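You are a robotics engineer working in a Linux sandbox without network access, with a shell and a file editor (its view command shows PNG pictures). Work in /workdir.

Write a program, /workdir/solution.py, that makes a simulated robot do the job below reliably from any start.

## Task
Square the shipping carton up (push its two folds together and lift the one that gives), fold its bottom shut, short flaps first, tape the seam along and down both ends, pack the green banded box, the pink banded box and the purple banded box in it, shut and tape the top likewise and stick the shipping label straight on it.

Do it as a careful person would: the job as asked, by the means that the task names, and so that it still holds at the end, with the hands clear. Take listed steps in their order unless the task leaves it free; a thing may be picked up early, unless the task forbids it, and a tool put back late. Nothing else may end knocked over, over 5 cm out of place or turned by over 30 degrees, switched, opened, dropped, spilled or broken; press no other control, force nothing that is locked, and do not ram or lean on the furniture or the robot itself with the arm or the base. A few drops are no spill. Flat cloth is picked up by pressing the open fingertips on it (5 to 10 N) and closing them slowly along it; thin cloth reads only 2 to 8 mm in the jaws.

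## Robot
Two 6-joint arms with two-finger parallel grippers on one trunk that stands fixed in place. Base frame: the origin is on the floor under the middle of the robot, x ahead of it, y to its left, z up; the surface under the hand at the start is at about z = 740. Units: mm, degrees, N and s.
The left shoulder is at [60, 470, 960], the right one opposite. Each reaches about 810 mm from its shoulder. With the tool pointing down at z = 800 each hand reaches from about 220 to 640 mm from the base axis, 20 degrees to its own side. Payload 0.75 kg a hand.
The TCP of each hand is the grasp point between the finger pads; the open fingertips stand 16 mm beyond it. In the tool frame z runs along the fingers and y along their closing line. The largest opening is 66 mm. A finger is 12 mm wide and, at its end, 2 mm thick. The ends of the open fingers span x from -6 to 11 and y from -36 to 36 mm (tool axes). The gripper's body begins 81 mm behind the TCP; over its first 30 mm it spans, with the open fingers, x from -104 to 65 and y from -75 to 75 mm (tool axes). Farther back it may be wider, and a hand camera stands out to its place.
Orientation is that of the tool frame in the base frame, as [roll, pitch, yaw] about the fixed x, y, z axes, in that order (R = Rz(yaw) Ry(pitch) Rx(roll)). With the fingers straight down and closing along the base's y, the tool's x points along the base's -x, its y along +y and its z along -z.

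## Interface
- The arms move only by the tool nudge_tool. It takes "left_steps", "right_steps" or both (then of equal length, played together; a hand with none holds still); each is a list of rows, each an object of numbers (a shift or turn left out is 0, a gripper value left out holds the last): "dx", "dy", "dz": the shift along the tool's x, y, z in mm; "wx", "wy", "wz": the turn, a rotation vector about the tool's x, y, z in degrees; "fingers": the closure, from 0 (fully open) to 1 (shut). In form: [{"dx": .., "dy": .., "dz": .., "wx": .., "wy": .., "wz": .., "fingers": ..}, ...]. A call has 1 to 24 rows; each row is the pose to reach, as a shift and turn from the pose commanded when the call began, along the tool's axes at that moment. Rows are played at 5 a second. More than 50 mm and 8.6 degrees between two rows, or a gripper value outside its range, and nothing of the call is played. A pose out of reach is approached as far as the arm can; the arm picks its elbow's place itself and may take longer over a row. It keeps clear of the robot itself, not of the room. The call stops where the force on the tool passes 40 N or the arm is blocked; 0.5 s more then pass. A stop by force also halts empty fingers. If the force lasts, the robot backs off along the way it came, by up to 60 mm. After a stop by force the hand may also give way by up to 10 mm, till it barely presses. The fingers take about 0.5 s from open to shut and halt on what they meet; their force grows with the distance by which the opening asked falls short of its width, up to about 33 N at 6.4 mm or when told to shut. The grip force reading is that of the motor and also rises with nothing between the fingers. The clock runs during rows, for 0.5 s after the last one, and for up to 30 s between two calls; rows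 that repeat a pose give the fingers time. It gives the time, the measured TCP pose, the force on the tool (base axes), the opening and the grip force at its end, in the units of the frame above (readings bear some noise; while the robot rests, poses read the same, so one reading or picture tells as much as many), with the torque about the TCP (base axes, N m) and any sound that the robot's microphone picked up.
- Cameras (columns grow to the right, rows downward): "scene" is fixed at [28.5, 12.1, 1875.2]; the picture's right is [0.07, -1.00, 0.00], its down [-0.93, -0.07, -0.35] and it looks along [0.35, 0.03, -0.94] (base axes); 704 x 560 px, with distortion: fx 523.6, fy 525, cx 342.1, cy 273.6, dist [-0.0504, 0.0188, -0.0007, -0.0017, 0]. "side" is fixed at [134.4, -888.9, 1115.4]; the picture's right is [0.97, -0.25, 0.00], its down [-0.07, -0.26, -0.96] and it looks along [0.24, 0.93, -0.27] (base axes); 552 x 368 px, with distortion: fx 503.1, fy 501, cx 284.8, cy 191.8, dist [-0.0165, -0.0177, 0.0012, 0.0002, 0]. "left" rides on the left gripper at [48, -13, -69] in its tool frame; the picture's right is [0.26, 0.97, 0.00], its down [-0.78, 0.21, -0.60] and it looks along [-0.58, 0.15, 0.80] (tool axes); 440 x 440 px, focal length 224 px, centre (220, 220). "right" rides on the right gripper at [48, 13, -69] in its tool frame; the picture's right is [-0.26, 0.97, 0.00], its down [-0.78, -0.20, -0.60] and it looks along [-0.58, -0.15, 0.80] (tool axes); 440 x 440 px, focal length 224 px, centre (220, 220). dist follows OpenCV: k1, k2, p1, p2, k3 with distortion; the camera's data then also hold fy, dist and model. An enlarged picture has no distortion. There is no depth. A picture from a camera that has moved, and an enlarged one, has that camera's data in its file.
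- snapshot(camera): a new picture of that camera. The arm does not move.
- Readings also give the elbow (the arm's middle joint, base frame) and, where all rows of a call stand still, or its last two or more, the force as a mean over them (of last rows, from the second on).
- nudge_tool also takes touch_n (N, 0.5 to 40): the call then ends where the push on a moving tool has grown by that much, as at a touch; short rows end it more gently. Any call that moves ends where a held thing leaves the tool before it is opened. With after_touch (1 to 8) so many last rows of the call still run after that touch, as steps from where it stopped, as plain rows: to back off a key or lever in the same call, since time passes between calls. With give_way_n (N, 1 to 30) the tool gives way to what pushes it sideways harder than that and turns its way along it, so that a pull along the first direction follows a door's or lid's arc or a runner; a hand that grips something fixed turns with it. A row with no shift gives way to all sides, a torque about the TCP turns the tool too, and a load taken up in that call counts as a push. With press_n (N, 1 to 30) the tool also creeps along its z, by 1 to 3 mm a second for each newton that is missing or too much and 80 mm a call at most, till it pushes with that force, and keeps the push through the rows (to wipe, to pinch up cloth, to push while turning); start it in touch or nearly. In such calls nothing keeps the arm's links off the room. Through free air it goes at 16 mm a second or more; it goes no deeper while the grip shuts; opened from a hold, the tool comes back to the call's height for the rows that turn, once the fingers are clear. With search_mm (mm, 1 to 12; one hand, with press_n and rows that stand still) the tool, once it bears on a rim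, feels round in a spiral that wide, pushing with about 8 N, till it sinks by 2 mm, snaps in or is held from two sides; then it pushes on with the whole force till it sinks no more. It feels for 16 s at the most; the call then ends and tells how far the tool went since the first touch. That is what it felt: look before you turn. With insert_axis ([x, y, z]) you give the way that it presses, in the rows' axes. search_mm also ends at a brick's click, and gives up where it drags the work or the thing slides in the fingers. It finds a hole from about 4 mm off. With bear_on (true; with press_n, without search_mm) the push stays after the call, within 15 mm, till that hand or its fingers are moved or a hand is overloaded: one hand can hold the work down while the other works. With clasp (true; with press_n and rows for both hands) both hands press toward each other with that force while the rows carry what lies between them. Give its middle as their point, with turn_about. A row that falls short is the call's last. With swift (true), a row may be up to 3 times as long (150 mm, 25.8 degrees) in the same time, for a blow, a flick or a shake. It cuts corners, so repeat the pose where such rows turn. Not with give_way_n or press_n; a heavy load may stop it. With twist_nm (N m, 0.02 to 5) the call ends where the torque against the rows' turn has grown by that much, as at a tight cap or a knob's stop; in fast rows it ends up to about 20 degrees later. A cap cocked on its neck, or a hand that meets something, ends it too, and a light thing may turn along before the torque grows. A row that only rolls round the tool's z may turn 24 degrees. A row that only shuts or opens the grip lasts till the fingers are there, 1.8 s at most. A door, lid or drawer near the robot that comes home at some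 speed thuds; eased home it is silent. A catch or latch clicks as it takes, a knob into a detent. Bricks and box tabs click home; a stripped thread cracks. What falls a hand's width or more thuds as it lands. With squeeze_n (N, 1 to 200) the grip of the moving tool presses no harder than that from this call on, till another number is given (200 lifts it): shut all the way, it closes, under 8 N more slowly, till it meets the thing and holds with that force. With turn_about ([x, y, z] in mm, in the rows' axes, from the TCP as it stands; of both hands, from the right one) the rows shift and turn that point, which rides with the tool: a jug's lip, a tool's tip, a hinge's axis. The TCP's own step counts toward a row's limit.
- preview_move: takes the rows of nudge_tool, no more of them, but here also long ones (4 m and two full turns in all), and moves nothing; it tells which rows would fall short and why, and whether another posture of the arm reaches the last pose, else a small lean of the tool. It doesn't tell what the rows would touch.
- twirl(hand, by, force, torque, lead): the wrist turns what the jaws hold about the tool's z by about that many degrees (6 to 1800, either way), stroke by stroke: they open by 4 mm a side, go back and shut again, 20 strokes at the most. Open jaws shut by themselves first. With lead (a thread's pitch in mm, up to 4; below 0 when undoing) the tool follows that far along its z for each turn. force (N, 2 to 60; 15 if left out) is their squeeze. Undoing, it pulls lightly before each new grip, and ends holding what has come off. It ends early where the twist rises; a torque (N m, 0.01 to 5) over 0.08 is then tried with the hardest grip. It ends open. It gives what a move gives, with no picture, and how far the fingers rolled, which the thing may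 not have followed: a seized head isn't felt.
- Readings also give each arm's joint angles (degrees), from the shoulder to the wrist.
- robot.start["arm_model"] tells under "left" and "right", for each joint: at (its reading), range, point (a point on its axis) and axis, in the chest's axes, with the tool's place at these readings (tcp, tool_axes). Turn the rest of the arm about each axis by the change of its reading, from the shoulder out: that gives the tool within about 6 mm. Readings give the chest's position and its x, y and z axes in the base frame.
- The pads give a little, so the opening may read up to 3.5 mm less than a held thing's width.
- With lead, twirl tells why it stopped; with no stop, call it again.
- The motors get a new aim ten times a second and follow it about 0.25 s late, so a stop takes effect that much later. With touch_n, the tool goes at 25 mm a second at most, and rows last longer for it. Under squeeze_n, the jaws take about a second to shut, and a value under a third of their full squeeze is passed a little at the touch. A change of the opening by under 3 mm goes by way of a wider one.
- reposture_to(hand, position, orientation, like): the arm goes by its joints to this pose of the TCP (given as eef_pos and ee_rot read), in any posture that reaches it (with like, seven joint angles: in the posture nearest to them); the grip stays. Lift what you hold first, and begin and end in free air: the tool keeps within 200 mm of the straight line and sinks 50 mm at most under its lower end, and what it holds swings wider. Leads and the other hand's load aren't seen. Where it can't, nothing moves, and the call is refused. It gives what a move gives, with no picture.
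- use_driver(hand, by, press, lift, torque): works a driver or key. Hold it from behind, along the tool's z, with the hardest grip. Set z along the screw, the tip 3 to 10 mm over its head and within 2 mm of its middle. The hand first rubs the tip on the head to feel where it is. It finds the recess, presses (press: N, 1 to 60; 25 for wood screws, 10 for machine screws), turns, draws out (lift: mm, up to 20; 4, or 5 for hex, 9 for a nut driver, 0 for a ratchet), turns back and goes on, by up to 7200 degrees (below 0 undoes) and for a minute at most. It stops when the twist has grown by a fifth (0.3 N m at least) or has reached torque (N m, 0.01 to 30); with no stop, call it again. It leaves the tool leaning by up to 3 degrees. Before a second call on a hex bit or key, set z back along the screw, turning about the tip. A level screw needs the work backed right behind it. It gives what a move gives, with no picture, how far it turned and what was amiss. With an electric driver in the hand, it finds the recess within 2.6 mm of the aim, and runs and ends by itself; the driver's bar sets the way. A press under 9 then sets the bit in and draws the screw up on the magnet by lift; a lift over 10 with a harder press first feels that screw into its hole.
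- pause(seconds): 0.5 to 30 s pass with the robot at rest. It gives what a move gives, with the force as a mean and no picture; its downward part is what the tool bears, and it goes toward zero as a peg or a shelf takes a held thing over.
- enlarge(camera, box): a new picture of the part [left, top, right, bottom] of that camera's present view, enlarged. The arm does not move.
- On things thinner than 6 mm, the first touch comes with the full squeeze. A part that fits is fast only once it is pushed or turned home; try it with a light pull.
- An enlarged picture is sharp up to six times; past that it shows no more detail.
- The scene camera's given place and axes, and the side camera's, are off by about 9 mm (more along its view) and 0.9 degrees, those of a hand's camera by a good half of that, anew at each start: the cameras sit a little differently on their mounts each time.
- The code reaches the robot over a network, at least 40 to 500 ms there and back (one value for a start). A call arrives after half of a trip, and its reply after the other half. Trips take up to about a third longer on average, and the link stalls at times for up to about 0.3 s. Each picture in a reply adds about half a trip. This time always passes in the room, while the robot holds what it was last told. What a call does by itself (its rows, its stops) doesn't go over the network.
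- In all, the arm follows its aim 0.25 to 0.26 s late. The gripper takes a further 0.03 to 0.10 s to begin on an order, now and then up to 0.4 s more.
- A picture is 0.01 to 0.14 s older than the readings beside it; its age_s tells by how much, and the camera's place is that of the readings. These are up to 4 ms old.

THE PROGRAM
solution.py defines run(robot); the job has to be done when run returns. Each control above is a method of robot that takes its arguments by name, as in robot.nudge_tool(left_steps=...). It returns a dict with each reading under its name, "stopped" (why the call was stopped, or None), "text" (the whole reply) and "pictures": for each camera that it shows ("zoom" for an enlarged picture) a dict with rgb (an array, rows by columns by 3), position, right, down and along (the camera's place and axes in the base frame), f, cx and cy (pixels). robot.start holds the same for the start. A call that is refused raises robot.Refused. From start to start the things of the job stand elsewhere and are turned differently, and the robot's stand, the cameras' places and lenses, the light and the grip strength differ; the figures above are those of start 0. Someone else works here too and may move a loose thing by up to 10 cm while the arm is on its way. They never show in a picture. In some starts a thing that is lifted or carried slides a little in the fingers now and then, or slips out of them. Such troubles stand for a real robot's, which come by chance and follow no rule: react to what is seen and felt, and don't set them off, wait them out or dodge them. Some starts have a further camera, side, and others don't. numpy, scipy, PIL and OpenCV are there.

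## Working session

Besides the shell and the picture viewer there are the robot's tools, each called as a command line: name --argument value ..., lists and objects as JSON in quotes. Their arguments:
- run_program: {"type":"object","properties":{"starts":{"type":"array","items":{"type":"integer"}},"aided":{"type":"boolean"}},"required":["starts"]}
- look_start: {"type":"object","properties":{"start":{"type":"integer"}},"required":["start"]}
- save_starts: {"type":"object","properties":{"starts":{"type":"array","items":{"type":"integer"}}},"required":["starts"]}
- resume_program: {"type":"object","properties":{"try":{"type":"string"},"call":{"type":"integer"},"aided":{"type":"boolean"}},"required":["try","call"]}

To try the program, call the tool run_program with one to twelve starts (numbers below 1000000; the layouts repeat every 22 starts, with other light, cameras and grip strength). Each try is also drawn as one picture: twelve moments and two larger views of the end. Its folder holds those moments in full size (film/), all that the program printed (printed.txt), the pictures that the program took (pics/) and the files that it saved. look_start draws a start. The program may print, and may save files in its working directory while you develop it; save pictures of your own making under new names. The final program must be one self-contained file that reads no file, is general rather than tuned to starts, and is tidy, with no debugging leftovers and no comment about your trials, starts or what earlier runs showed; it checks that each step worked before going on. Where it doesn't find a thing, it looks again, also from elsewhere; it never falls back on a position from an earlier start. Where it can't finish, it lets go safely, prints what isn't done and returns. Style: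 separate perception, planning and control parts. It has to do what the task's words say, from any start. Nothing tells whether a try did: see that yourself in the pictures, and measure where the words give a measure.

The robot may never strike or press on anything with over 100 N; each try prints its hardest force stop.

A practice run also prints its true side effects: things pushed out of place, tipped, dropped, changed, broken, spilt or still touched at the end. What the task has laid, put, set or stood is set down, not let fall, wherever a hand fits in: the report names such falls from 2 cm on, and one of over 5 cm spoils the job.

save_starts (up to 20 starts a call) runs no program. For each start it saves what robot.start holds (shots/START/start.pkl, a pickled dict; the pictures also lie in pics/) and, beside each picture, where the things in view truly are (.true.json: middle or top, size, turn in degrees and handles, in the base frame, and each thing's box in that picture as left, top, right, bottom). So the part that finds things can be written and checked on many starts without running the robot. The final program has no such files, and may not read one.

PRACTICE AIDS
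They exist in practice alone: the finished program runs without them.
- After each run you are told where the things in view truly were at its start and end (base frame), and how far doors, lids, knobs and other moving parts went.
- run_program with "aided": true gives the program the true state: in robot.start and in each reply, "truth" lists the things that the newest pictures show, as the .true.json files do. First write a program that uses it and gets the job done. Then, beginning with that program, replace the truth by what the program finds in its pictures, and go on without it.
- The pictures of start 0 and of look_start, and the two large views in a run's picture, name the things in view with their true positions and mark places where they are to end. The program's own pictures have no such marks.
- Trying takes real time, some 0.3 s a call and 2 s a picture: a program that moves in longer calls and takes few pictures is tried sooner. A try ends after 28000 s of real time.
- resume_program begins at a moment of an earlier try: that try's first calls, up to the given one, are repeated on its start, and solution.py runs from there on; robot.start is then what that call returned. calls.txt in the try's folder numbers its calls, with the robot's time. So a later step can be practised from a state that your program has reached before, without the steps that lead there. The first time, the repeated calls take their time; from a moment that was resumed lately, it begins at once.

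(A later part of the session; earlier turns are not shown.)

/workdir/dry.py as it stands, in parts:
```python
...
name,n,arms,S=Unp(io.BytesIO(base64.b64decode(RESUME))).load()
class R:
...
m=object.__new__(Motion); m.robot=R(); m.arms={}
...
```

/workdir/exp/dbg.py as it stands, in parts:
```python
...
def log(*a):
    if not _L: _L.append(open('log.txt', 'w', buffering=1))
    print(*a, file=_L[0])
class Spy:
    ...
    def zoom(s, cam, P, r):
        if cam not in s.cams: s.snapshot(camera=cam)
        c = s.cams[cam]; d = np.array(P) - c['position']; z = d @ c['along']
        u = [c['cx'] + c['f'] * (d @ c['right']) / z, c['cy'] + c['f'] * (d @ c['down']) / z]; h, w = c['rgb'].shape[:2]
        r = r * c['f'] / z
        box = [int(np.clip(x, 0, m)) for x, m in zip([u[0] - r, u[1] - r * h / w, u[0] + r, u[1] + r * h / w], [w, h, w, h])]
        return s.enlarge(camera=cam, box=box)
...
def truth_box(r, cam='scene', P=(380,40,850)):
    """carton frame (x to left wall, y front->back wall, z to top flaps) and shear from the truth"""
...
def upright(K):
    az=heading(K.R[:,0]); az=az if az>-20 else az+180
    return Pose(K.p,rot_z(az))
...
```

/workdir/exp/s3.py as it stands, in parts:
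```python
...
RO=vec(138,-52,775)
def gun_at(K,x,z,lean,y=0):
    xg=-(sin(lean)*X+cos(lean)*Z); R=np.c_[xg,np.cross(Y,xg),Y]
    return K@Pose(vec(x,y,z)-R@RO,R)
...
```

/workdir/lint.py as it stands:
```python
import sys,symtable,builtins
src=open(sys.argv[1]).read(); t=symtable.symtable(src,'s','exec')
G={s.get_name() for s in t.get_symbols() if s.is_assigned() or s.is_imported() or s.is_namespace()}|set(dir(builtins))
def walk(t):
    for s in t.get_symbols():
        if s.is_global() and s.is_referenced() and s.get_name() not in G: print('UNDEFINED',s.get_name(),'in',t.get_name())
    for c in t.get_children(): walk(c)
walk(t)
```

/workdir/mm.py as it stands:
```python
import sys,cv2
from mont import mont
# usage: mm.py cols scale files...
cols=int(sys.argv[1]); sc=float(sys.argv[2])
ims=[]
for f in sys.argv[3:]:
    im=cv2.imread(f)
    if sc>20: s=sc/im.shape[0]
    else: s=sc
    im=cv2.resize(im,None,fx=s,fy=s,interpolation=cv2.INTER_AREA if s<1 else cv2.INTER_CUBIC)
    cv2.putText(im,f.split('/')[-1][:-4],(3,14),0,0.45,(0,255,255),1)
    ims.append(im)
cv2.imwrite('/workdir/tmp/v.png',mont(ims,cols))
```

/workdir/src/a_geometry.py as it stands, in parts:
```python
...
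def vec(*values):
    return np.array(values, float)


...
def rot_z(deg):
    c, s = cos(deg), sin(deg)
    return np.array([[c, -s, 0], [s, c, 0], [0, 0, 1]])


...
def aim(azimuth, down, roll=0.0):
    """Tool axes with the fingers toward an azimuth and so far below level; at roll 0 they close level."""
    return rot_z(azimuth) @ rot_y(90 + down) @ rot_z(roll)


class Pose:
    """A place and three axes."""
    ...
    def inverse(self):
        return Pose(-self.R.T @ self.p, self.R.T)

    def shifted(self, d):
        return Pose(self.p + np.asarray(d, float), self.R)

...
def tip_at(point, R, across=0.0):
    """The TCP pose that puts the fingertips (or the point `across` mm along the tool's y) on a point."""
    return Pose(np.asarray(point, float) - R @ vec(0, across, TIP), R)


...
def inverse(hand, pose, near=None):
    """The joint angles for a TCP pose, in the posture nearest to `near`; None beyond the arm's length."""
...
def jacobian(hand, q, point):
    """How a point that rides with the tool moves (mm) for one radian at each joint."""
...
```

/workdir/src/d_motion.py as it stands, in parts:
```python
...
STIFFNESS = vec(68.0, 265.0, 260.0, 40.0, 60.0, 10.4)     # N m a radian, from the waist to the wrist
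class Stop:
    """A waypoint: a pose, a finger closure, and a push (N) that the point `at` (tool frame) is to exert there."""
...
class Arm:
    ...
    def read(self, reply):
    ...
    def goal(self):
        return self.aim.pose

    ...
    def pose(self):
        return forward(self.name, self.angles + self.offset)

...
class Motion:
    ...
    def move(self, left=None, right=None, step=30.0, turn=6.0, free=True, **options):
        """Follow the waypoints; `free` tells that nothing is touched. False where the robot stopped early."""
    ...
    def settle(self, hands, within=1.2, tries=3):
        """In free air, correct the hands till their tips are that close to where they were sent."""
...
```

```bash
cd /workdir; cat exp/dbg.py; cat mk.sh; for f in s1 s2 s3 s4; do echo "#### $f"; cat exp/$f.py; done
```

```text
# ---- debugging aids (never in the final program)
import pickle, json, time
np.set_printoptions(precision=1, suppress=True, linewidth=250)
_L = []
def log(*a):
    if not _L: _L.append(open('log.txt', 'w', buffering=1))
    print(*a, file=_L[0])
class Spy:
    def __init__(s, robot):
        s.r = robot; s.start = robot.start; s.Refused = robot.Refused; s.T = {}; s.fresh = set(); s.n = 0
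        s.cams = dict(robot.start.get('pictures', {})); s.note(robot.start)
    def note(s, r):
        for x in r.get('truth') or []:
            n = x['name'].replace('shipping ', '').replace('carton ', ''); s.T[n] = x; s.fresh.add(n)
        for k, c in r.get('pictures', {}).items(): s.cams[k] = c
        return r
    def __getattr__(s, k):
        f = getattr(s.r, k)
        def g(**kw):
            s.n += 1
            return s.note(f(**kw))
        return g
    def zoom(s, cam, P, r):
        if cam not in s.cams: s.snapshot(camera=cam)
        c = s.cams[cam]; d = np.array(P) - c['position']; z = d @ c['along']
        u = [c['cx'] + c['f'] * (d @ c['right']) / z, c['cy'] + c['f'] * (d @ c['down']) / z]; h, w = c['rgb'].shape[:2]
        r = r * c['f'] / z
        box = [int(np.clip(x, 0, m)) for x, m in zip([u[0] - r, u[1] - r * h / w, u[0] + r, u[1] + r * h / w], [w, h, w, h])]
        return s.enlarge(camera=cam, box=box)
    def state(s, tag=''):
        T = s.T; c = T.get('carton', {}) if 'carton' in s.fresh else {}
        log('#%d' % s.n, tag, '   carton', c.get('centre'), c.get('yaw'), c.get('tilt'), ' '.join('%s=%.0f' % (k[:2] + k.split()[1][0].upper(), v['now']) for k, v in sorted(T.items(), key=lambda kv: kv[0].split()[1:2] + [kv[0]]) if 'now' in v and k in s.fresh)); s.fresh = set()
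_play = Motion.play
def play(self, rows, free, options):
    want = {h: rows[h][-1].pose for h in rows}
    ok = _play(self, rows, free, options)
    for h in rows:
        a = self.arms[h]; t = want[h] @ vec(0, 0, TIP)
        log('  #%d t%.0f %s tip' % (self.robot.n, self.reply['time'], h[0]), *t.round().astype(int), 'err', *(a.tip - t).round(1), 'r%.1f' % a.pose.gap(want[h])[1], 'F', *a.force.round().astype(int), 'w%.1f' % a.width, 'q', *a.angles.round().astype(int))
    if ok:
        with open('stiff.jsonl', 'a') as f:
            for h in rows:
                a = self.arms[h]; f.write(json.dumps([h, list(a.command_angles), list(a.angles), list(a.force), self.reply[h + '_wrist_torque']]) + '\n')
    extra = [l[:170] for l in self.reply['text'].split('\n') if not l.startswith(('time', 'left_', 'right_', 'chest', 'right joints', 'left joints', 'truth', 'stops so far'))]
    if extra: log('     !!', extra)
    return ok
Motion.play = play
def begin(robot, calib=None):
    r = Spy(robot); m = Motion(r)
    calib = calib or {'left': [-0.07, -0.29, 0.3, 0.55, -0.63, -3.13], 'right': [0.66, -0.35, 0.72, -1.58, -2.26, -1.81]}
    for h in HANDS: m.arms[h].offset = np.array(calib[h]); m.arms[h].resync()
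    return r, m
def frame(r):
    r.zoom('scene',[378,50,750],300); c=r.T['carton']
    return Pose([c['centre'][0],c['centre'][1],0],rot_z(c['yaw']+90))

# ---- stages with checkpoints
import base64, io
class Pk(pickle.Pickler):
    def persistent_id(s,o):
        if not isinstance(o,type) and type(o).__name__ in globals() and globals()[type(o).__name__] is type(o) and type(o) is not Rotation: return (type(o).__name__,o.__dict__)
class Unp(pickle.Unpickler):
    def persistent_load(s,i):
        o=object.__new__(globals()[i[0]]); o.__dict__.update(i[1]); return o
def dumps(o):
    b=io.BytesIO(); Pk(b).dump(o); return base64.b64encode(b.getvalue()).decode()
def truth_box(r, cam='scene', P=(380,40,850)):
    """carton frame (x to left wall, y front->back wall, z to top flaps) and shear from the truth"""
    r.fresh=set(); r.zoom(cam,P,320); T={k:r.T[k] for k in r.fresh}
    th=[v['now'] if 'back' not in k else 180-v['now'] for k,v in T.items() if k.endswith('wall')]; th=np.mean(th) if th else 90
    u=vec(-cos(th),sin(th),0); A=vec(120,0,0)-82.5*u; B=A-[240,0,0]
    W={'front':((A+B)/2,-Y),'back':((A+B)/2+165*u,Y),'left':(A+82.5*u,vec(sin(th),cos(th),0)),'right':(B+82.5*u,-vec(sin(th),cos(th),0))}
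    a,b=[],[]
    for w,(c,n) in W.items():
        k='carton' if w=='front' else w+' wall'
        if k in T: a.append(c+1.75*n); b.append(T[k]['centre'])
        for e,s in (('top',1),('bottom',-1)):
            k='%s %s flap'%(w,e)
            if k in T:
                f=T[k]['now']; h=64.5 if w in('front','back') else 60.7
                a.append(c+s*h*Z+42*(s*Z*cos(f)-n*sin(f))+1.75*n); b.append(T[k]['centre'])
    a,b=np.array(a),np.array(b); R=Rotation.align_vectors(b-b.mean(0),a-a.mean(0))[0].as_matrix(); K=Pose(b.mean(0)-R@a.mean(0),R)
    log('#%d >> box'%r.n,K.p,'az %.1f'%heading(R[:,0]),'x_z %.1f'%np.degrees(np.arcsin(R[2,0])),'up',(R[:,2]*100).round().astype(int),'fit %.1f'%np.abs(K@a-b).max(),'th %.0f'%th,' '.join('%s=%.0f'%(k[:2]+k.split()[1][0].upper(),v['now']) for k,v in sorted(T.items(),key=lambda kv:kv[0].split()[1:2]+[kv[0]]) if 'flap' in k), *[v for k,v in T.items() if 'tape' in k and 'gun' not in k])
    return K,th
def upright(K):
    az=heading(K.R[:,0]); az=az if az>-20 else az+180
    return Pose(K.p,rot_z(az))
def run(robot):
    r,m=begin(robot); S={}; todo=STAGES
    if RESUME:
        name,n,arms,S=Unp(io.BytesIO(base64.b64decode(RESUME))).load(); r.n=n
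        for h in HANDS: m.arms[h].__dict__.update(arms[h])
        todo=STAGES[[f.__name__ for f in STAGES].index(name)+1:]
    for f in todo:
        log('>> ====',f.__name__)
        try: f(r,m,S)
        except Trouble as e: log('>> TROUBLE',e); print('TROUBLE',e); break
        open('ck_%s.txt'%f.__name__,'w').write('%d %s'%(r.n,dumps((f.__name__,r.n,{h:a.__dict__ for h,a in m.arms.items()},S))))
        log('>> checkpoint',f.__name__,r.n)
#!/bin/bash
# mk.sh "exp files" [run-number stage]
cd /workdir; cat src/[a-y]_*.py exp/dbg.py $(for e in $1; do echo exp/$e.py; done) > solution.py
if [ -n "$2" ]; then f=$(ls runs/$2_*/ck_$3.txt); echo "RESUME='$(cut -d' ' -f2 $f)'" >> solution.py; echo resume $(dirname $f) call $(cut -d' ' -f1 $f); else echo "RESUME=None" >> solution.py; fi
python3 lint.py solution.py
#### s1
def need(ok):
    if not ok: raise Trouble('stopped')
def square(r,m,S):
    x=365
    RL=aim(-90,88); RR=aim(90,88)
    m.move(left=Stop(tip_at([x,300,950],RL),0),right=Stop(tip_at([x,-190,950],RR),0))
    m.move(left=tip_at([x,290,800],RL),right=tip_at([x,-187,770],RR))
    m.move(right=tip_at([x,-187,745],RR),step=8)
    m.move(right=tip_at([x,-150,745],RR),step=6)
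    m.move(right=tip_at([x,-165,790],RR))
    C=frame(r); r.state()
    def L(v,z,dl,P=0,s=0): return Stop(C@tip_at([0,v+s,z],aim(-90,dl)),push=C.R@vec(0,-P,0))
    def R(v,z,dr,P=0,s=0,up=0): return Stop(C@tip_at([0,v+s,z],aim(90,dr)),push=C.R@vec(0,P,up))
    want=748.7
    for k in range(4):
        m.move(left=L(136,765,90),right=R(-299,765,75))
        zr=want
        for j in range(3):
            m.move(left=L(134,743.5,90),right=R(-296,zr,75),step=5,free=j==0)
            m.move(left=L(126,743.5,90,3),right=R(-287,zr,75,3),step=4,free=False)
            e=m.right.tip[2]-want
            if abs(e)<0.6: break
            zr-=e
        for z,P,dr in ((0,7,75),(20,9,72),(45,11,66),(70,12,64),(70,15,64),(90,18,64)):
            ok=m.move(left=L(126,743.5,90,P),right=R(126-np.sqrt(413**2-(z+7)**2),zr+z,dr,P,up=0),step=6,turn=3,free=False)
            d=np.linalg.norm(m.left.tip-m.right.tip); log('>>',want,z,P,'d %.1f'%d,m.left.force,m.right.force)
            if d<410 or not ok: break
        th=truth_box(r)[1]
        if th>8: break
        want+=-1.2 if d<400 else 1.2
        m.move(right=R(-287,zr+10*(d<400),75,1),left=L(126,743.5,90,1),step=6,free=False)
        m.move(left=L(136,765,90),right=R(-299,765,75),step=6); C=frame(r)
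    need(th>8)
    def both(t,P,s=-110,sr=153,dl=46,dr=60,out=0):
        psi=max(0,t-92); B=vec(-120,744); A=B+240*vec(cos(psi),sin(psi)); w=t-psi
        u=vec(-cos(w),sin(w)); n=vec(sin(w),cos(w))
        l=A+vec(4+out,0)+vec(0,1)*(11*cos(dl)-2.5+out); rr=B+sr*u-(4*n if sr<160 else vec(3,0))-[out,0]
        f=unit(rr-l)*P
        return Stop(C@tip_at([0,l[0]+s,l[1]],aim(-90,dl)),push=C.R@vec(0,*f)),Stop(C@tip_at([0,rr[0]+s,rr[1]],aim(90,dr)),push=-C.R@vec(0,*f))
    def go(ps):
        need(m.move(left=[p[0] for p in ps],right=[p[1] for p in ps],step=10,turn=4,free=False))
    go([both(t,P,np.interp(t,[30,80],[0,-110]),np.interp(t,[60,85],[165,153]),np.interp(t,[25,70],[85,46]),np.interp(t,[30,88],[64,60])) for t,P in ((35,7),(50,5),(60,4),(70,3),(80,3),(90,3))])
    for hold in (12,10,10):
        go([both(t,3) for t in np.r_[np.arange(90,141,10)]]); truth_box(r)
        r.pause(seconds=hold)
        go([both(t,2*(t>92)) for t in (130,120,110,100,92)]+[both(92,0,out=20)]); K,th=truth_box(r)
        if th>84: break
    need(th>84)
def clamp(K,P,out=0,lift=0,psi=35,pivot=aim(90,45)):
    """K: x along the carton to the left hand, z where the left hand's back is"""
    x=K.R[:,0]
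    return (Stop(K@tip_at([124.5+out,0,lift],aim(180,psi)),0,push=-x*P),
            Stop(tip_at(K@vec(-124.5-out,0,0)+Z*lift,pivot),1,push=x*P))
def both(m,ps,**kw):
    need(m.move(left=[p[0] for p in ps],right=[p[1] for p in ps],**kw))
def stand(r,m,S):
    K=upright(truth_box(r)[0])
    both(m,[clamp(K,0,22)]); m.settle(HANDS,2)
    both(m,[clamp(K,0),clamp(K,6)],step=5,free=False); truth_box(r)
    def at(f,up=14): return Pose([*(K.p[:2]+(vec(385,40)-K.p[:2])*f/90),740+86*cos(f)+149*sin(f)+up],rot_z(90)@rot_x(f))
    both(m,[clamp(at(f),6) for f in (0,15,30,45)],step=10,turn=5,free=False); truth_box(r)
    both(m,[clamp(at(f),6) for f in (60,75,90)],step=10,turn=5,free=False); truth_box(r)
    both(m,[clamp(at(90,-2),6),clamp(at(90,-2),0)],step=4,free=False); truth_box(r)
    both(m,[clamp(at(90,0),0,25)],step=8); truth_box(r)
STAGES=[square,stand]
#### s2
def on_flap(K,out,f,s,R,P=0,side=0,gap=0,fingers=1):
    """tip on a flap's outer face. out: outward unit vector in K"""
    half,h=(121.75,60.7) if out[0] else (84.25,64.5)
    o=vec(*out,0); n=o*cos(f)+Z*sin(f); p=o*half+Z*h+s*(Z*cos(f)-o*sin(f))+n*(3.75+gap)+side*np.cross(Z,o)
    return Stop(K@tip_at(p,R),fingers,push=-K.R@n*P)
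def shorts(r,m,S):
    K,th=truth_box(r); K=upright(K)
    def at(f,P=0,gap=0,s=None):
        s=s or np.interp(f,[30,60,135],[60,50,32]); R=aim(-90,np.interp(f,[30,100],[65,80]))
        return on_flap(K,(1,0),f,s,R,P,-12,gap),on_flap(K,(-1,0),f,s,R,P,12,gap)
    m.move(left=m.left.goal.shifted([0,50,60]),right=m.right.goal.shifted([0,-50,60]))
    both(m,[at(0,0,75),at(0,0,32)]); m.settle(HANDS,2)
    both(m,[at(f,2) for f in range(0,61,15)],step=8,free=False); truth_box(r)
    both(m,[at(f,3) for f in (75,90,105,120,135,151)],step=8,free=False); truth_box(r)
    r.pause(seconds=22); truth_box(r)
    both(m,[at(f,1,s=34) for f in (120,100)]+[at(70,s=50),at(25,0,30)],step=10,free=False); truth_box(r)
def longs(r,m,S):
    K,th=truth_box(r); K=upright(K)
    def at(f,P=0,gap=0,s=62): return on_flap(K,(0,-1),f,s,aim(165,35),P,35,gap),on_flap(K,(0,1),f,s,aim(-35,45),P,-35,gap)
    l,rr=at(0,0,30); x=K.R[:,0]; y=K.R[:,1]
    both(m,[(Stop(Pose(l.pose.p+x*190+y*100,l.pose.R)),Stop(rr.pose.shifted(-x*210-y*100))),(Stop(l.pose.shifted(x*150)),Stop(rr.pose.shifted(-x*190))),(l,rr)]); m.settle(HANDS,2); truth_box(r)
    for fs in ((0,10,20),(30,45),(60,75,90)):
        both(m,[at(f,3) for f in fs],step=8,free=False); truth_box(r)
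    r.pause(seconds=20); truth_box(r)
    both(m,[at(f,1) for f in (80,60)]+[at(45),at(45,0,30)],step=10,free=False); truth_box(r)
STAGES=[square,stand,shorts,longs]
def creep(r,m,S):
    K,th=truth_box(r); K=upright(K)
    def at(f,P=0,gap=0,s=None):
        s=s or np.interp(f,[60,135],[45,32]); R=aim(-90,np.interp(f,[30,100],[65,80]))
        return on_flap(K,(1,0),f,s,R,P,-12,gap),on_flap(K,(-1,0),f,s,R,P,12,gap)
    for top,n in ((135,2),(135,4),(150,1)):
        both(m,[at(f,3) for f in (60,90,105,120,top)],step=8,free=False)
        for k in range(n): r.pause(seconds=30)
        truth_box(r)
        both(m,[at(f,1,s=34) for f in (120,100)]+[at(70,s=45),at(45,0,10)],step=10,free=False); truth_box(r)
    r.pause(seconds=30);truth_box(r)
#### s3
def shift(r,m,S):
    K,th=truth_box(r); K=upright(K); x=K.R[:,0]; T=Pose([385,0,K.p[2]],rot_z(148))
    def c(K,P,out=0,lift=0):
        a=heading(K.R[:,0]); x=K.R[:,0]
        return (Stop(tip_at(K@vec(125+out,0,15+lift),aim(np.interp(a,[90,148],[-95,-73]),30)),1,push=-x*P),
                Stop(tip_at(K@vec(-125-out,0,15+lift),aim(np.interp(a,[90,148],[90,115]),30)),1,push=x*P))
    m.move(left=m.left.goal.shifted(x*150+Z*20),right=m.right.goal.shifted(-x*210+Z*20))
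    both(m,[c(K,0,50,70),c(K,0,22)]); m.settle(HANDS,2)
    both(m,[c(K,0),c(K,6)],step=5,free=False)
    both(m,[c(K.shifted(Z*10),6)]+[c(K.toward(T,t).shifted(Z*10),6) for t in (.25,.5,.75,1)]+[c(T.shifted(-Z*2),6),c(T.shifted(-Z*2),0)],step=10,turn=4,free=False)
    both(m,[c(T,0,25)],step=8); truth_box(r)
RO=vec(138,-52,775)
def gun_at(K,x,z,lean,y=0):
    xg=-(sin(lean)*X+cos(lean)*Z); R=np.c_[xg,np.cross(Y,xg),Y]
    return K@Pose(vec(x,y,z)-R@RO,R)
def fetch(r,m,S):
    K,th=truth_box(r); K=upright(K); S['K']=K
    G=Pose([411,-275,0],rot_z(5)); H=Pose([-50,-17.5,771],aim(0,58,180)); g=G@H; S['H']=H; S['g']=g
    m.move(right=m.right.goal.shifted([20,-100,100]))
    m.move(right=[Stop(p,0.3) for p in m.sweep('right',g.shifted([0,0,170]))],turn=8)
    m.move(right=g.shifted([0,0,60]));m.settle(['right'])
    m.move(right=g,step=10); m.grip('right',1); log('>> w',m.right.width)
    m.right.load,m.right.load_at=2,H.inverse()@vec(-50,-17,775)
    N=vec(148,-52,746); up=lambda p,d,yaw=0: (G@Pose().turned(rot_z(yaw)@rot_y(p),N)).shifted(d)@H
    m.move(right=[up(p,[-p*.8,0,0]) for p in range(10,61,10)],step=12,turn=4,free=False)
    m.right.load,m.right.load_at=4,H.inverse()@vec(20,-10,775)
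    m.move(right=[up(68,[-80,10,40]),up(75,[-130,30,110],-35),up(85,[-130,50,170],-80),gun_at(K,-185,60,-10,110)@H],step=15,turn=5)
    hold=lambda z,P=0: Stop(K@tip_at([25,0,z],aim(180,55)),0,push=-Z*P)
    m.move(left=[m.left.goal.shifted(Z*170),hold(160)]); m.settle(['left'])
    m.move(left=[hold(100,3),hold(68,8)],step=8,free=False); truth_box(r)
def tape(r,m,S):
    K,th=truth_box(r); K=upright(K); H=S['H']; RT=H.inverse()@RO
    def P(x,z,l,f=(0,0)): return Stop(gun_at(K,x,z,l)@H,push=K.R@vec(f[0],0,f[1]),at=RT)
    def look(tag,rad=110):
        p=m.right.pose@RT; r.zoom('side',p,rad); g=r.T.get('red tape gun',{})
        log('>>',tag,'roller',K.inverse()@p,'gun',H@(m.right.pose.inverse()@vec(*g.get('centre',[0,0,0])))-[0,0,775],g.get('yaw'),g.get('tilt'),[v for k,v in r.T.items() if 'tape' in k and 'gun' not in k])
    m.move(right=[P(-165,30,-10),P(-160,11,-15)],step=15); m.settle(['right']); look('before')
    m.move(right=P(-136.5,11,-15,(4,0)),step=4,free=False); look('touch')
    m.move(right=P(-136.5,64,-15,(3,0)),step=5,free=False); look('up')
    m.move(right=[P(-133,74,-12,(2,-1)),P(-123,79.3,-10,(0,-3)),P(-70,79.3,0,(0,-4))],step=5,free=False); look('top'); truth_box(r)
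STAGES=[square,stand,shorts,creep,longs,shift,fetch,tape]
def tape2(r,m,S):
    K,th=truth_box(r); K=upright(K); H=S['H']; RT=H.inverse()@RO
    def P(x,z,l,f=(0,0)): return Stop(gun_at(K,x,z,l)@H,push=K.R@vec(f[0],0,f[1]),at=RT)
    def look(tag,rad=110,cam='side'):
        p=m.right.pose@RT; r.zoom(cam,p,rad); g=r.T.get('red tape gun',{})
        log('>>',tag,'roller',K.inverse()@p,'gun',H@(m.right.pose.inverse()@vec(*g.get('centre',[0,0,0])))-[0,0,775],g.get('yaw'),g.get('tilt'),[v for k,v in r.T.items() if 'tape' in k and 'gun' not in k])
    hold=lambda z,P=0: Stop(K@tip_at([30,-58,z],aim(115,40)),1,push=-Z*P)
    m.move(left=[m.left.goal.shifted(Z*40),hold(100)]); m.move(left=hold(69,8),step=6,free=False); truth_box(r)
    m.move(right=P(20,79.3,15,(0,-4)),step=6,free=False); look('mid')
    m.move(right=P(118,79.3,35,(0,-4)),step=6,turn=3,free=False); look('end',160)
    m.move(right=[P(123,79.3,45,(0,-3)),P(132,75,52,(-2,-2)),P(136.5,64,56,(-3,0))],step=4,turn=3,free=False); look('corner')
    m.move(right=P(136.5,11,56,(-3,0)),step=5,free=False); look('down'); truth_box(r)
    for l in (48,42,36):
        m.move(right=P(136.5+max(0,49-l)*.4,11,l,(-3,0)),step=3,turn=2,free=False); look(l,70)
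    m.move(right=P(175,11,45),step=5,free=False); look('off'); truth_box(r)
    m.move(right=[P(190,130,30)]); m.move(left=hold(140)); look('clear',250); r.zoom('scene',K.p,200); truth_box(r)
STAGES=[square,stand,shorts,creep,longs,shift,fetch,tape,tape2]
#### s4
def tape(r,m,S):
    K,th=truth_box(r); K=upright(K); H=S['H'].shifted([0,5,0]); RT=H.inverse()@RO; m.right.load=2.6
    def P(x,z,l,f=(0,0)): return Stop(gun_at(K,x,z,l)@H,push=K.R@vec(f[0],0,f[1]),at=RT)
    def look(tag,rad=110,cam='side'):
        p=m.right.pose@RT
        if rad: r.zoom(cam,p,rad)
        log('>>',tag,'roller',K.inverse()@p,'F',K.R.T@m.right.force,[l for l in m.reply['text'].split('\n') if 'heard' in l])
    m.move(right=[P(-165,30,-10),P(-160,11,-15)],step=15); m.settle(['right']); look('before',0)
    m.move(right=P(-136.5,11,-15,(5,0)),step=4,free=False); look('touch',0)
    m.move(right=P(-136.5,64,-15,(5,2)),step=5,free=False); look('up',0)
    m.move(right=[P(-133,74,-12,(4,-2)),P(-123,79.3,-10,(3,-7))],step=5,free=False); look('corner',0)
    for x in (-100,-80,-60):
        m.move(right=P(x,79.3,-5,(3,-9)),step=5,free=False); look(x,0)
    look('top')
    hold=lambda z,P=0: Stop(K@tip_at([30,-58,z],aim(115,40)),1,push=-Z*P)
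    m.move(left=[m.left.goal.shifted(Z*40),hold(100)]); m.move(left=hold(69,6),step=6,free=False)
    for x in (-40,-20,0,40,80,110):
        m.move(right=P(x,79.3,np.interp(x,[-60,110],[-5,30]),(3,-9)),step=5,turn=3,free=False); look(x,0)
    look('end',200); r.zoom('scene',K.p,200); truth_box(r)
STAGES=[square,stand,shorts,creep,longs,shift,fetch,tape]
```

```bash
cd /workdir; cat > exp/s4.py <<'EOF'
def tape(r,m,S):
    K,th=truth_box(r); K=upright(K); H=S['H'].shifted([0,5,0]); RT=H.inverse()@RO; m.right.load=2.6
    def P(x,z,l,f=(0,0)): return Stop(gun_at(K,x,z,l)@H,push=K.R@vec(f[0],0,f[1]),at=RT)
    def look(tag,rad=110,cam='side'):
        p=m.right.pose@RT
        if rad: r.zoom(cam,p,rad)
        log('>>',tag,'roller',K.inverse()@p,'F',K.R.T@m.right.force,[l for l in m.reply['text'].split('\n') if 'heard' in l])
    m.move(right=[P(-165,30,-10),P(-160,11,-15)],step=15); m.settle(['right']); look('before',0)
    m.move(right=P(-136.5,11,-15,(3,0)),step=4,free=False); look('touch',0)
    m.move(right=P(-136.5,64,-15,(2.5,2)),step=5,free=False); look('up',0)
    m.move(right=[P(-134,76,-12,(1.5,1)),P(-126,83,-10,(1,0)),P(-110,81,-10,(1,-1))],step=4,free=False); look('corner',70)
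    for x in (-100,-80,-60):
        m.move(right=P(x,79.3,-5,(2,-8)),step=5,free=False); look(x,0)
    look('top')
    hold=lambda z,P=0: Stop(K@tip_at([30,-58,z],aim(115,40)),1,push=-Z*P)
    m.move(left=[m.left.goal.shifted(Z*40),hold(100)]); m.move(left=hold(69,6),step=6,free=False)
    for x in (-40,-20,0,40,80,110):
        m.move(right=P(x,79.3,np.interp(x,[-60,110],[-5,30]),(2,-8)),step=5,turn=3,free=False); look(x,0)
    look('end',200); r.zoom('scene',K.p,200); truth_box(r)
STAGES=[square,stand,shorts,creep,longs,shift,fetch,tape]
EOF
./mk.sh "s1 s2 s3 s4" 030 fetch; cat lg.sh pv.sh; cat dry.py
```

```text
resume runs/030_start14 call 122
#!/bin/bash
# show log of the last run from the first line that matches $1
f=$(ls -d /workdir/runs/* | tail -1)/log.txt
sed -n "/${1:->>}/,\$p" $f | sed 's/ q .*//; s/ w6[56]\..//' | cut -c1-${2:-150}
#!/bin/bash
# pv.sh cols height 'sed range' [glob] : montage of the last run's pictures
cd /workdir; rm -f tmp/v.png; R=$(ls -d runs/* | tail -1)/pics; python3 mm.py $1 $2 $(ls $R/${4:-*zoom}.png | sed -n "$3")
# dry run of solution.py's stages on a perfect robot: reach only.  dry.py x y z az  (nominal carton per stage given in DRY)
import sys,os,numpy as np
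os.chdir('/workdir/tmp'); G={'__name__':'x'}; exec(open('/workdir/solution.py').read(),G)
globals().update({k:v for k,v in G.items() if k[0]!='_'})
P1=Pose([392,44,888],rot_z(87)); P2=Pose([385,0,888],rot_z(148)); low=lambda K:K.shifted([0,0,-81.5])
DRY={'shorts':P1,'longs':P1,'shift':P1,'fetch':P2,'tape':P2,**eval(sys.argv[1] if len(sys.argv)>1 else '{}')}
name,n,arms,S=Unp(io.BytesIO(base64.b64decode(RESUME))).load()
class R:
    n=0;T={};fresh=set();start=None
    def __getattr__(s,k): return lambda *a,**kw: None
m=object.__new__(Motion); m.robot=R(); m.arms={}
for h in HANDS: a=m.arms[h]=object.__new__(Arm); a.load,a.load_at=0,np.zeros(3); a.__dict__.update(arms[h])
m.left,m.right=m.arms['left'],m.arms['right']; worst={}
def play(self,rows,free,options):
    for h in rows:
        a=self.arms[h]; plan=a.commands(rows[h],free)
        for q,_,_ in plan:
            w=worst.setdefault(h,[999,0,999]); w[0]=min(w[0],joint_margin(q)); w[1]=max(w[1],np.linalg.norm(arm_points(h,q)[1]-SHOULDER[h])); w[2]=min(w[2],abs(q[4]))
        a.aim,a.goal_angles=rows[h][-1],plan[-1][0]; a.angles=a.goal_angles-a.offset
    return True
Motion.play=play; Motion.grip=lambda s,*a,**k:22; G['log']=lambda *a:None
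for f in STAGES[[f.__name__ for f in STAGES].index(name)+1:]:
    G['truth_box']=lambda *a,**k:(DRY[f.__name__],90); worst.clear(); f(m.robot,m,S)
    print(f.__name__,'margin/reach/q5',{h:np.round(w) for h,w in worst.items()})
```

resume_program --try "030_start14" --call 122 --aided true

```text
start 14: the program ran to its end; ended at 527 s after 26 calls; force stops 0; side effects: tape gun is still touched; parcel back bottom is still touched; picture: runs/033_start14/film.png
truly, at the start (base frame, mm): shipping carton middle [378.0, 113.0, 742.0], turned -90.0 degrees; green banded box middle [517.0, 448.0, 800.0], turned 81.0 degrees; shipping carton inside top [319.0, 113.0, 826.0], turned -90.0 degrees; pink banded box middle [418.0, 461.0, 800.0], turned 83.0 degrees; purple banded box middle [319.0, 473.0, 800.0], turned 85.0 degrees; shipping label middle [413.0, -417.0, 821.0], turned -90.0 degrees; shipping carton back bottom flap middle [271.0, -52.0, 751.0], turned to 0.0 degrees (shut 90.0, open 0.0); shipping carton back wall middle [378.0, -52.0, 751.0], turned to 178.0 degrees (shut 90.0, open 0.0); shipping carton right bottom flap middle [275.0, -90.0, 745.0], turned to -0.0 degrees (shut 90.0, open 0.0); shipping carton front bottom flap middle [271.0, 113.0, 742.0], turned to 0.0 degrees (shut 90.0, open 0.0); goods board middle [418.0, 461.0, 743.0], turned 83.0 degrees; shipping carton left bottom flap middle [275.0, 151.0, 749.0], turned to 0.0 degrees (shut 90.0, open 0.0); shipping carton right wall middle [378.0, -90.0, 745.0], turned to 2.0 degrees (shut 90.0, open 0.0); shipping carton left wall middle [378.0, 150.0, 749.0], turned to 2.0 degrees (shut 90.0, open 0.0); shipping carton back top flap middle [485.0, -52.0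, 751.0], turned to 0.0 degrees (shut 90.0, open 0.0); shipping carton front top flap middle [485.0, 113.0, 742.0], turned to 0.0 degrees (shut 90.0, open 0.0)
truly, at the end (base frame, mm): shipping carton middle [337.0, -69.0, 888.0], turned -32.0 degrees; green banded box middle [517.0, 448.0, 800.0], turned 81.0 degrees; shipping carton inside top [382.0, 2.0, 947.0], turned -32.0 degrees; pink banded box middle [418.0, 461.0, 800.0], turned 83.0 degrees; purple banded box middle [319.0, 473.0, 800.0], turned 85.0 degrees; shipping label middle [413.0, -417.0, 821.0], turned -90.0 degrees; shipping carton back bottom flap middle [408.0, 36.0, 952.0], turned to 90.3 degrees (shut 90.0, open 0.0); red tape gun middle [245.0, 81.0, 1098.0], turned -36.0 degrees; shipping carton left bottom flap middle [316.0, 43.0, 949.0], turned to 90.0 degrees (shut 90.0, open 0.0); shipping carton back wall middle [431.0, 71.0, 888.0], turned to 91.7 degrees (shut 90.0, open 0.0); shipping carton front bottom flap middle [359.0, -33.0, 952.0], turned to 90.3 degrees (shut 90.0, open 0.0); shipping carton right bottom flap middle [452.0, -41.0, 949.0], turned to 90.2 degrees (shut 90.0, open 0.0); shipping carton left wall middle [281.0, 66.0, 888.0], turned to 88.3 degrees (shut 90.0, open 0.0); shipping carton right wall middle [487.0, -64.0, 888.0], turned to 88.3 degrees (shut 90.0, open 0.0); shipping carton left top flap middle [281.0, 66.0, 785.0], turned to -0.0 degrees (shut 90.0, open 0.0); shipping carton front top flap middle [337.0, -68.0, 781.0], turned to 0.7 degrees (shut 90.0, open 0.0)
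truly, parts that move: shipping carton back bottom flap turns from 90 (shut) to 0 (open) degrees: 0 at the start, 0 to 90.3 on the way, 90.3 at the end; shipping carton back wall turns from 90 (shut) to 0 (open) degrees: 178 at the start, 91.7 to 178 on the way, 91.7 at the end; shipping carton right bottom flap turns from 90 (shut) to 0 (open) degrees: -0 at the start, -0 to 90.2 on the way, 90.2 at the end; shipping carton front bottom flap turns from 90 (shut) to 0 (open) degrees: 0 at the start, 0 to 90.3 on the way, 90.3 at the end; shipping carton left bottom flap turns from 90 (shut) to 0 (open) degrees: 0 at the start, 0 to 90 on the way, 90 at the end; shipping carton right wall turns from 90 (shut) to 0 (open) degrees: 2 at the start, 2 to 88.3 on the way, 88.3 at the end; shipping carton left wall turns from 90 (shut) to 0 (open) degrees: 2 at the start, 2 to 88.3 on the way, 88.3 at the end; shipping carton back top flap turns from 90 (shut) to 0 (open) degrees: 0 at the start, 0 to 0 on the way, 0 at the end
```

```bash
cd /workdir; ./lg.sh '>>' 170 | grep '>>'; ./pv.sh 2 420 '2,5p'
```

```text
>> ==== tape
#124 >> box [383.9   1.3 888. ] az 147.6 x_z -0.0 up [   0    0 -100] fit 0.5 th 88 baB=90 frB=90 leB=90 riB=90 frT=1 leT=-0
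>> before roller [-158.    -2.2   12.9] F [ 7.   7.9 -7. ] []
>> touch roller [-134.5   -1.6   14.8] F [-16.3 -16.7  -2. ] []
>> up roller [-127.5   -4.5   76.8] F [ 5.5 11.7 -8.1] []
>> corner roller [-101.3   -2.4   83.7] F [-11.5 -19.5   1.2] []
>> -100 roller [-89.2   1.9  81.3] F [ -8.6 -14.1   7.4] ['heard: rip']
>> -80 roller [-69.3   2.2  81.1] F [ -7.9 -14.4   7.6] ['heard: rip']
>> -60 roller [-49.6   3.7  81.1] F [ -6.3 -14.3   4.5] ['heard: rip']
>> top roller [-49.6   3.7  81.1] F [ -6.3 -14.3   4.5] ['heard: rip']
>> -40 roller [-25.5   3.8  80.4] F [ -5.6 -14.2   5.5] ['heard: rip']
>> -20 roller [-4.4  3.7 80.1] F [ -3.4 -12.4   3.8] ['heard: rip']
>> 0 roller [17.9  3.9 79.7] F [ -1.  -14.8   5.5] ['heard: rip']
>> 40 roller [60.2  2.6 78.6] F [-2.4  9.2 -2.1] ['heard: rip, rip']
>> 80 roller [100.    2.8  77.8] F [-4.6 10.7 -2.2] ['heard: rip, rip']
>> 110 roller [146.7   9.1  60.4] F [-8.8 13.5 -9.7] ['heard: rip']
>> end roller [146.7   9.1  60.4] F [-8.8 13.5 -9.7] ['heard: rip']
#148 >> box [383.9   1.1 888. ] az 147.7 x_z -0.0 up [   0    0 -100] fit 0.5 th 88 baB=90 frB=90 leB=90 riB=90 frT=1 leT=-0
>> checkpoint tape 148
```

View /workdir/tmp/v.png

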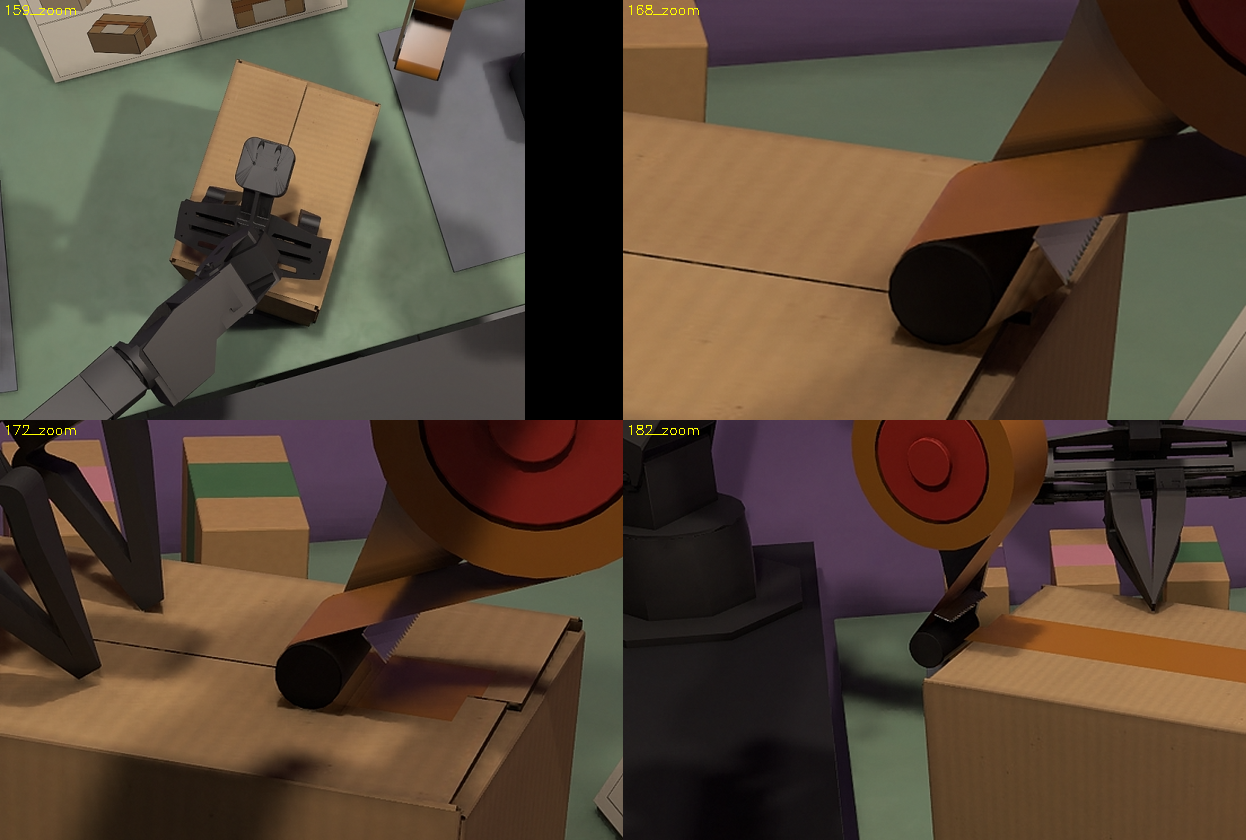

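```bash
cd /workdir
cat > tmp/c.py <<'EOF'
exec(open('/workdir/src/a_geometry.py').read()); exec(open('/workdir/src/d_motion.py').read()); exec(open('/workdir/exp/s3.py').read().split('def fetch')[0])
np.set_printoptions(precision=2,suppress=True)
K=Pose([385,0,888],rot_z(148)); H=Pose([-50,-12.5,771],aim(0,58,180)); RT=H.inverse()@RO
for x,z,l in((-136,11,-15),(-130,76,-12),(0,79,10),(120,79,45),(136,11,56)):
    p=gun_at(K,x,z,l)@H; q=inverse('right',p); J=K.R.T@jacobian('right',q,p@RT); C=J@np.diag(1/STIFFNESS/1000)@J.T
    print(x,q.round(),'\n',C, 'friction disp',(J*np.radians([0.15, 0.55, 0.45, 0.25, 0.3, 0.25])).round(1).tolist())
EOF
python3 tmp/c.py
```

```text
-136 [ 24.  28.  67.  52.  48. -49.] 
 [[ 9.07 -1.49  1.6 ]
 [-1.49  2.14 -1.49]
 [ 1.6  -1.49  3.15]] friction disp [[1.5, 0.3, 1.3, 0.9, 1.3, 0.6], [-0.4, 0.5, 1.9, -0.7, 1.1, -0.1], [0.0, -5.4, -2.9, 0.8, -0.2, 0.3]]
-130 [ 26.  25.  58.  43.  54. -38.] 
 [[ 9.35 -1.53  1.61]
 [-1.53  2.1  -1.34]
 [ 1.61 -1.34  3.04]] friction disp [[1.5, -0.0, 1.0, 1.1, 1.1, 0.7], [-0.4, -0.0, 1.6, -0.6, 1.3, -0.1], [0.0, -5.4, -3.0, 0.7, -0.4, 0.3]]
0 [56.  9. 78. -6. 35. -4.] 
 [[ 9.73 -0.66  0.03]
 [-0.66  1.81 -1.31]
 [ 0.03 -1.31  2.52]] friction disp [[1.5, -0.0, 0.1, 1.3, -0.0, 0.7], [-0.1, -0.1, 2.2, -0.0, 1.5, -0.1], [0.0, -5.5, -3.7, -0.0, -0.9, 0.0]]
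120 [ 92.  27.  63. -64.  61.  27.] 
 [[ 8.35  0.2  -2.17]
 [ 0.2   1.76 -0.92]
 [-2.17 -0.92  3.73]] friction disp [[1.5, 0.0, -1.0, 0.9, -1.1, 0.6], [0.2, -0.1, 1.5, 0.6, 1.3, -0.1], [0.0, -5.0, -2.6, -1.1, -0.1, -0.4]]
136 [ 97.  38.  65. -77.  64.  36.] 
 [[ 7.36  0.23 -2.04]
 [ 0.23  1.91 -1.  ]
 [-2.04 -1.    4.45]] friction disp [[1.5, -0.4, -1.3, 0.5, -1.1, 0.5], [0.3, 0.5, 1.6, 0.7, 1.1, -0.1], [0.0, -4.9, -2.2, -1.2, 0.3, -0.5]]
```

```bash
cd /workdir; cat > exp/s4.py <<'EOF'
def tools(r,m,S):
    K,th=truth_box(r); K=upright(K); H=S['H'].shifted([0,5,0]); RT=H.inverse()@RO; m.right.load=2.6
    def P(x,z,l,f=(0,0)): return Stop(gun_at(K,x,z,l)@H,push=K.R@vec(f[0],0,f[1]),at=RT)
    def look(tag,rad=0,cam='side'):
        p=m.right.pose@RT
        if rad: r.zoom(cam,p,rad)
        log('>>',tag,'roller',K.inverse()@p,[l for l in m.reply['text'].split('\n') if 'heard' in l])
    return K,P,look
def tape(r,m,S):
    K,P,look=tools(r,m,S)
    m.move(left=Stop(K@tip_at([25,0,68],aim(180,55)),0,push=-Z*14),free=False)
    m.move(right=[P(-165,30,-10),P(-160,8,-15)],step=15); m.settle(['right']); look('before')
    m.move(right=P(-136.5,8,-15,(5,0)),step=4,free=False); look('touch')
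    m.move(right=P(-136.5,56,-15,(5,0)),step=5,free=False); look('up')
    m.move(right=[P(-136.5,62,-15,(1.2,0)),P(-134,80,-12,(1.2,0)),P(-116,82,-10,(0,0))],step=4,free=False); look('corner')
    m.move(right=P(-114,79.3,-10,(0,-6)),step=5,free=False); look('press',70)
    m.move(right=P(-50,79.3,-5,(0,-6)),step=5,free=False); look('top',110)
    hold=lambda z,P=0: Stop(K@tip_at([30,-58,z],aim(115,40)),1,push=-Z*P)
    m.move(left=[Stop(m.left.goal),m.left.goal.shifted(Z*40),hold(100)]); m.move(left=hold(69,13),step=6,free=False)
    for x in (20,110):
        m.move(right=P(x,79.3,np.interp(x,[-60,110],[-5,40]),(0,-6)),step=5,turn=3,free=False); look(x)
    look('end',110)
def tape2(r,m,S):
    K,P,look=tools(r,m,S)
    m.move(right=[P(120,80,45,(0,-1)),P(138,78,52),P(141,58,58)],step=4,turn=3,free=False); look('corner')
    m.move(right=P(136.5,56,58,(-5,0)),step=4,free=False); look('press',110)
    for z in (30,-5):
        m.move(right=P(136.5,z,58,(-5,0)),step=5,free=False); look(z)
    look('down',110); truth_box(r)
    for l in (50,44,38,32):
        m.move(right=P(136.5+max(0,49-l)*.5,-5,l,(-4,0)),step=3,turn=2,free=False); look(l,70)
    m.move(right=P(175,0,45),step=5,free=False); look('off',110); truth_box(r)
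STAGES=[square,stand,shorts,creep,longs,shift,fetch,tape,tape2]
EOF
./mk.sh "s1 s2 s3 s4" 030 fetch
```

```text
resume runs/030_start14 call 122
```

resume_program --try "030_start14" --call 122 --aided true

```text
start 14: the program ran to its end; ended at 554 s after 42 calls; force stops 0; side effects: tape gun is still touched; parcel back bottom is still touched; tape gun does not stay where it was left; picture: runs/034_start14/film.png
truly, at the start (base frame, mm): shipping carton middle [378.0, 113.0, 742.0], turned -90.0 degrees; green banded box middle [517.0, 448.0, 800.0], turned 81.0 degrees; shipping carton inside top [319.0, 113.0, 826.0], turned -90.0 degrees; pink banded box middle [418.0, 461.0, 800.0], turned 83.0 degrees; purple banded box middle [319.0, 473.0, 800.0], turned 85.0 degrees; shipping label middle [413.0, -417.0, 821.0], turned -90.0 degrees; shipping carton back bottom flap middle [271.0, -52.0, 751.0], turned to 0.0 degrees (shut 90.0, open 0.0); shipping carton back wall middle [378.0, -52.0, 751.0], turned to 178.0 degrees (shut 90.0, open 0.0); shipping carton right bottom flap middle [275.0, -90.0, 745.0], turned to -0.0 degrees (shut 90.0, open 0.0); shipping carton front bottom flap middle [271.0, 113.0, 742.0], turned to 0.0 degrees (shut 90.0, open 0.0); goods board middle [418.0, 461.0, 743.0], turned 83.0 degrees; shipping carton left bottom flap middle [275.0, 151.0, 749.0], turned to 0.0 degrees (shut 90.0, open 0.0); shipping carton right wall middle [378.0, -90.0, 745.0], turned to 2.0 degrees (shut 90.0, open 0.0); shipping carton left wall middle [378.0, 150.0, 749.0], turned to 2.0 degrees (shut 90.0, open 0.0); shipping carton back top flap middle [485.0, -52.0, 751.0], turned to 0.0 degrees (shut 90.0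, open 0.0); shipping carton front top flap middle [485.0, 113.0, 742.0], turned to 0.0 degrees (shut 90.0, open 0.0)
truly, at the end (base frame, mm): shipping carton middle [334.0, -72.0, 888.0], turned -32.0 degrees; green banded box middle [517.0, 448.0, 800.0], turned 81.0 degrees; shipping carton inside top [379.0, 0.0, 946.0], turned -32.0 degrees; pink banded box middle [418.0, 461.0, 800.0], turned 83.0 degrees; purple banded box middle [319.0, 473.0, 800.0], turned 85.0 degrees; shipping label middle [413.0, -417.0, 821.0], turned -90.0 degrees; shipping carton back bottom flap middle [406.0, 33.0, 952.0], turned to 90.3 degrees (shut 90.0, open 0.0); red tape gun middle [189.0, 127.0, 1061.0], turned -34.0 degrees; shipping carton left bottom flap middle [313.0, 40.0, 949.0], turned to 90.0 degrees (shut 90.0, open 0.0); shipping carton back wall middle [428.0, 68.0, 888.0], turned to 91.7 degrees (shut 90.0, open 0.0); shipping carton front bottom flap middle [356.0, -36.0, 952.0], turned to 90.2 degrees (shut 90.0, open 0.0); shipping carton right bottom flap middle [449.0, -43.0, 949.0], turned to 90.1 degrees (shut 90.0, open 0.0); shipping carton left wall middle [278.0, 64.0, 888.0], turned to 88.3 degrees (shut 90.0, open 0.0); shipping carton right wall middle [484.0, -67.0, 888.0], turned to 88.3 degrees (shut 90.0, open 0.0); shipping carton left top flap middle [278.0, 64.0, 785.0], turned to -0.0 degrees (shut 90.0, open 0.0); shipping carton front top flap middle [335.0, -69.0, 781.0], turned to 3.3 degrees (shut 90.0, open 0.0)
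truly, parts that move: shipping carton back bottom flap turns from 90 (shut) to 0 (open) degrees: 0 at the start, 0 to 90.3 on the way, 90.3 at the end; shipping carton back wall turns from 90 (shut) to 0 (open) degrees: 178 at the start, 91.7 to 178 on the way, 91.7 at the end; shipping carton right bottom flap turns from 90 (shut) to 0 (open) degrees: -0 at the start, -0 to 90.2 on the way, 90.1 at the end; shipping carton front bottom flap turns from 90 (shut) to 0 (open) degrees: 0 at the start, 0 to 90.3 on the way, 90.2 at the end; shipping carton left bottom flap turns from 90 (shut) to 0 (open) degrees: 0 at the start, 0 to 90 on the way, 90 at the end; shipping carton right wall turns from 90 (shut) to 0 (open) degrees: 2 at the start, 2 to 88.3 on the way, 88.3 at the end; shipping carton left wall turns from 90 (shut) to 0 (open) degrees: 2 at the start, 2 to 88.3 on the way, 88.3 at the end; shipping carton back top flap turns from 90 (shut) to 0 (open) degrees: 0 at the start, 0 to 0 on the way, 0 at the end
```

```bash
cd /workdir; ./lg.sh '>>' 170 | grep '>>\|!!'; ls $(ls -d runs/* | tail -1)/pics | tail -20 | tr '\n' ' '
```

```text
>> ==== tape
#124 >> box [383.9   1.3 888. ] az 147.6 x_z -0.0 up [   0    0 -100] fit 0.5 th 88 baB=90 frB=90 leB=90 riB=90 frT=1 leT=-0
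>> before roller [-159.2   -2.4    8.7] []
     !! ['heard: rip']
>> touch roller [-129.1   -3.7   18.8] ['heard: rip']
     !! ['heard: rip']
>> up roller [-126.8   -0.5   59.8] ['heard: rip']
>> corner roller [-116.2   -3.9   89.9] []
     !! ['heard: rip']
>> press roller [-117.7    0.2   85.6] ['heard: rip']
     !! ['heard: rip, rip']
>> top roller [-56.    0.6  85.3] ['heard: rip, rip']
     !! ['heard: rip, rip, rip']
>> 20 roller [21.8  1.2 82.8] []
     !! ['heard: rip, rip, rip']
     !! ['heard: rip, rip']
>> 110 roller [118.9   0.1  79.8] ['heard: rip, rip']
>> end roller [118.9   0.1  79.8] ['heard: rip, rip']
>> checkpoint tape 144
>> ==== tape2
#145 >> box [382.    0.6 887.9] az 147.7 x_z -0.0 up [   0    0 -100] fit 0.4 th 88 baB=90 frB=90 leB=90 riB=90 frT=2 leT=-0
>> corner roller [147.9  -2.4  64.4] []
     !! ['heard: rip']
>> press roller [134.3  -3.5  67.7] ['heard: rip']
>> 30 roller [133.5  -5.6  61.3] []
>> -5 roller [141.3  -8.1  46.8] []
>> down roller [141.3  -8.1  46.8] []
#153 >> box [382.1   0.6 887.9] az 147.7 x_z 0.0 up [   0    0 -100] fit 0.6 th 88 baB=90 frB=90 leB=90 riB=90 frT=2 leT=-0
>> 50 roller [144.8  -6.6  47. ] []
>> 44 roller [146.   -7.6  49.8] []
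>> 38 roller [147.1 -10.8  52.7] []
>> 32 roller [147.  -12.4  56.4] []
>> off roller [155.5 -11.3  36. ] []
#164 >> box [381.   -1.5 887.9] az 147.6 x_z 0.0 up [   0    0 -100] fit 0.6 th 88 baB=90 frB=90 leB=90 riB=90 frT=3 leT=-0
>> checkpoint tape2 164
181_zoom.json 181_zoom.png 185_zoom.json 185_zoom.png 189_zoom.json 189_zoom.png 190_zoom.json 190_zoom.png 192_zoom.json 192_zoom.png 194_zoom.json 194_zoom.png 196_zoom.json 196_zoom.png 198_zoom.json 198_zoom.png 200_zoom.json 200_zoom.png 201_zoom.json 201_zoom.png 
```

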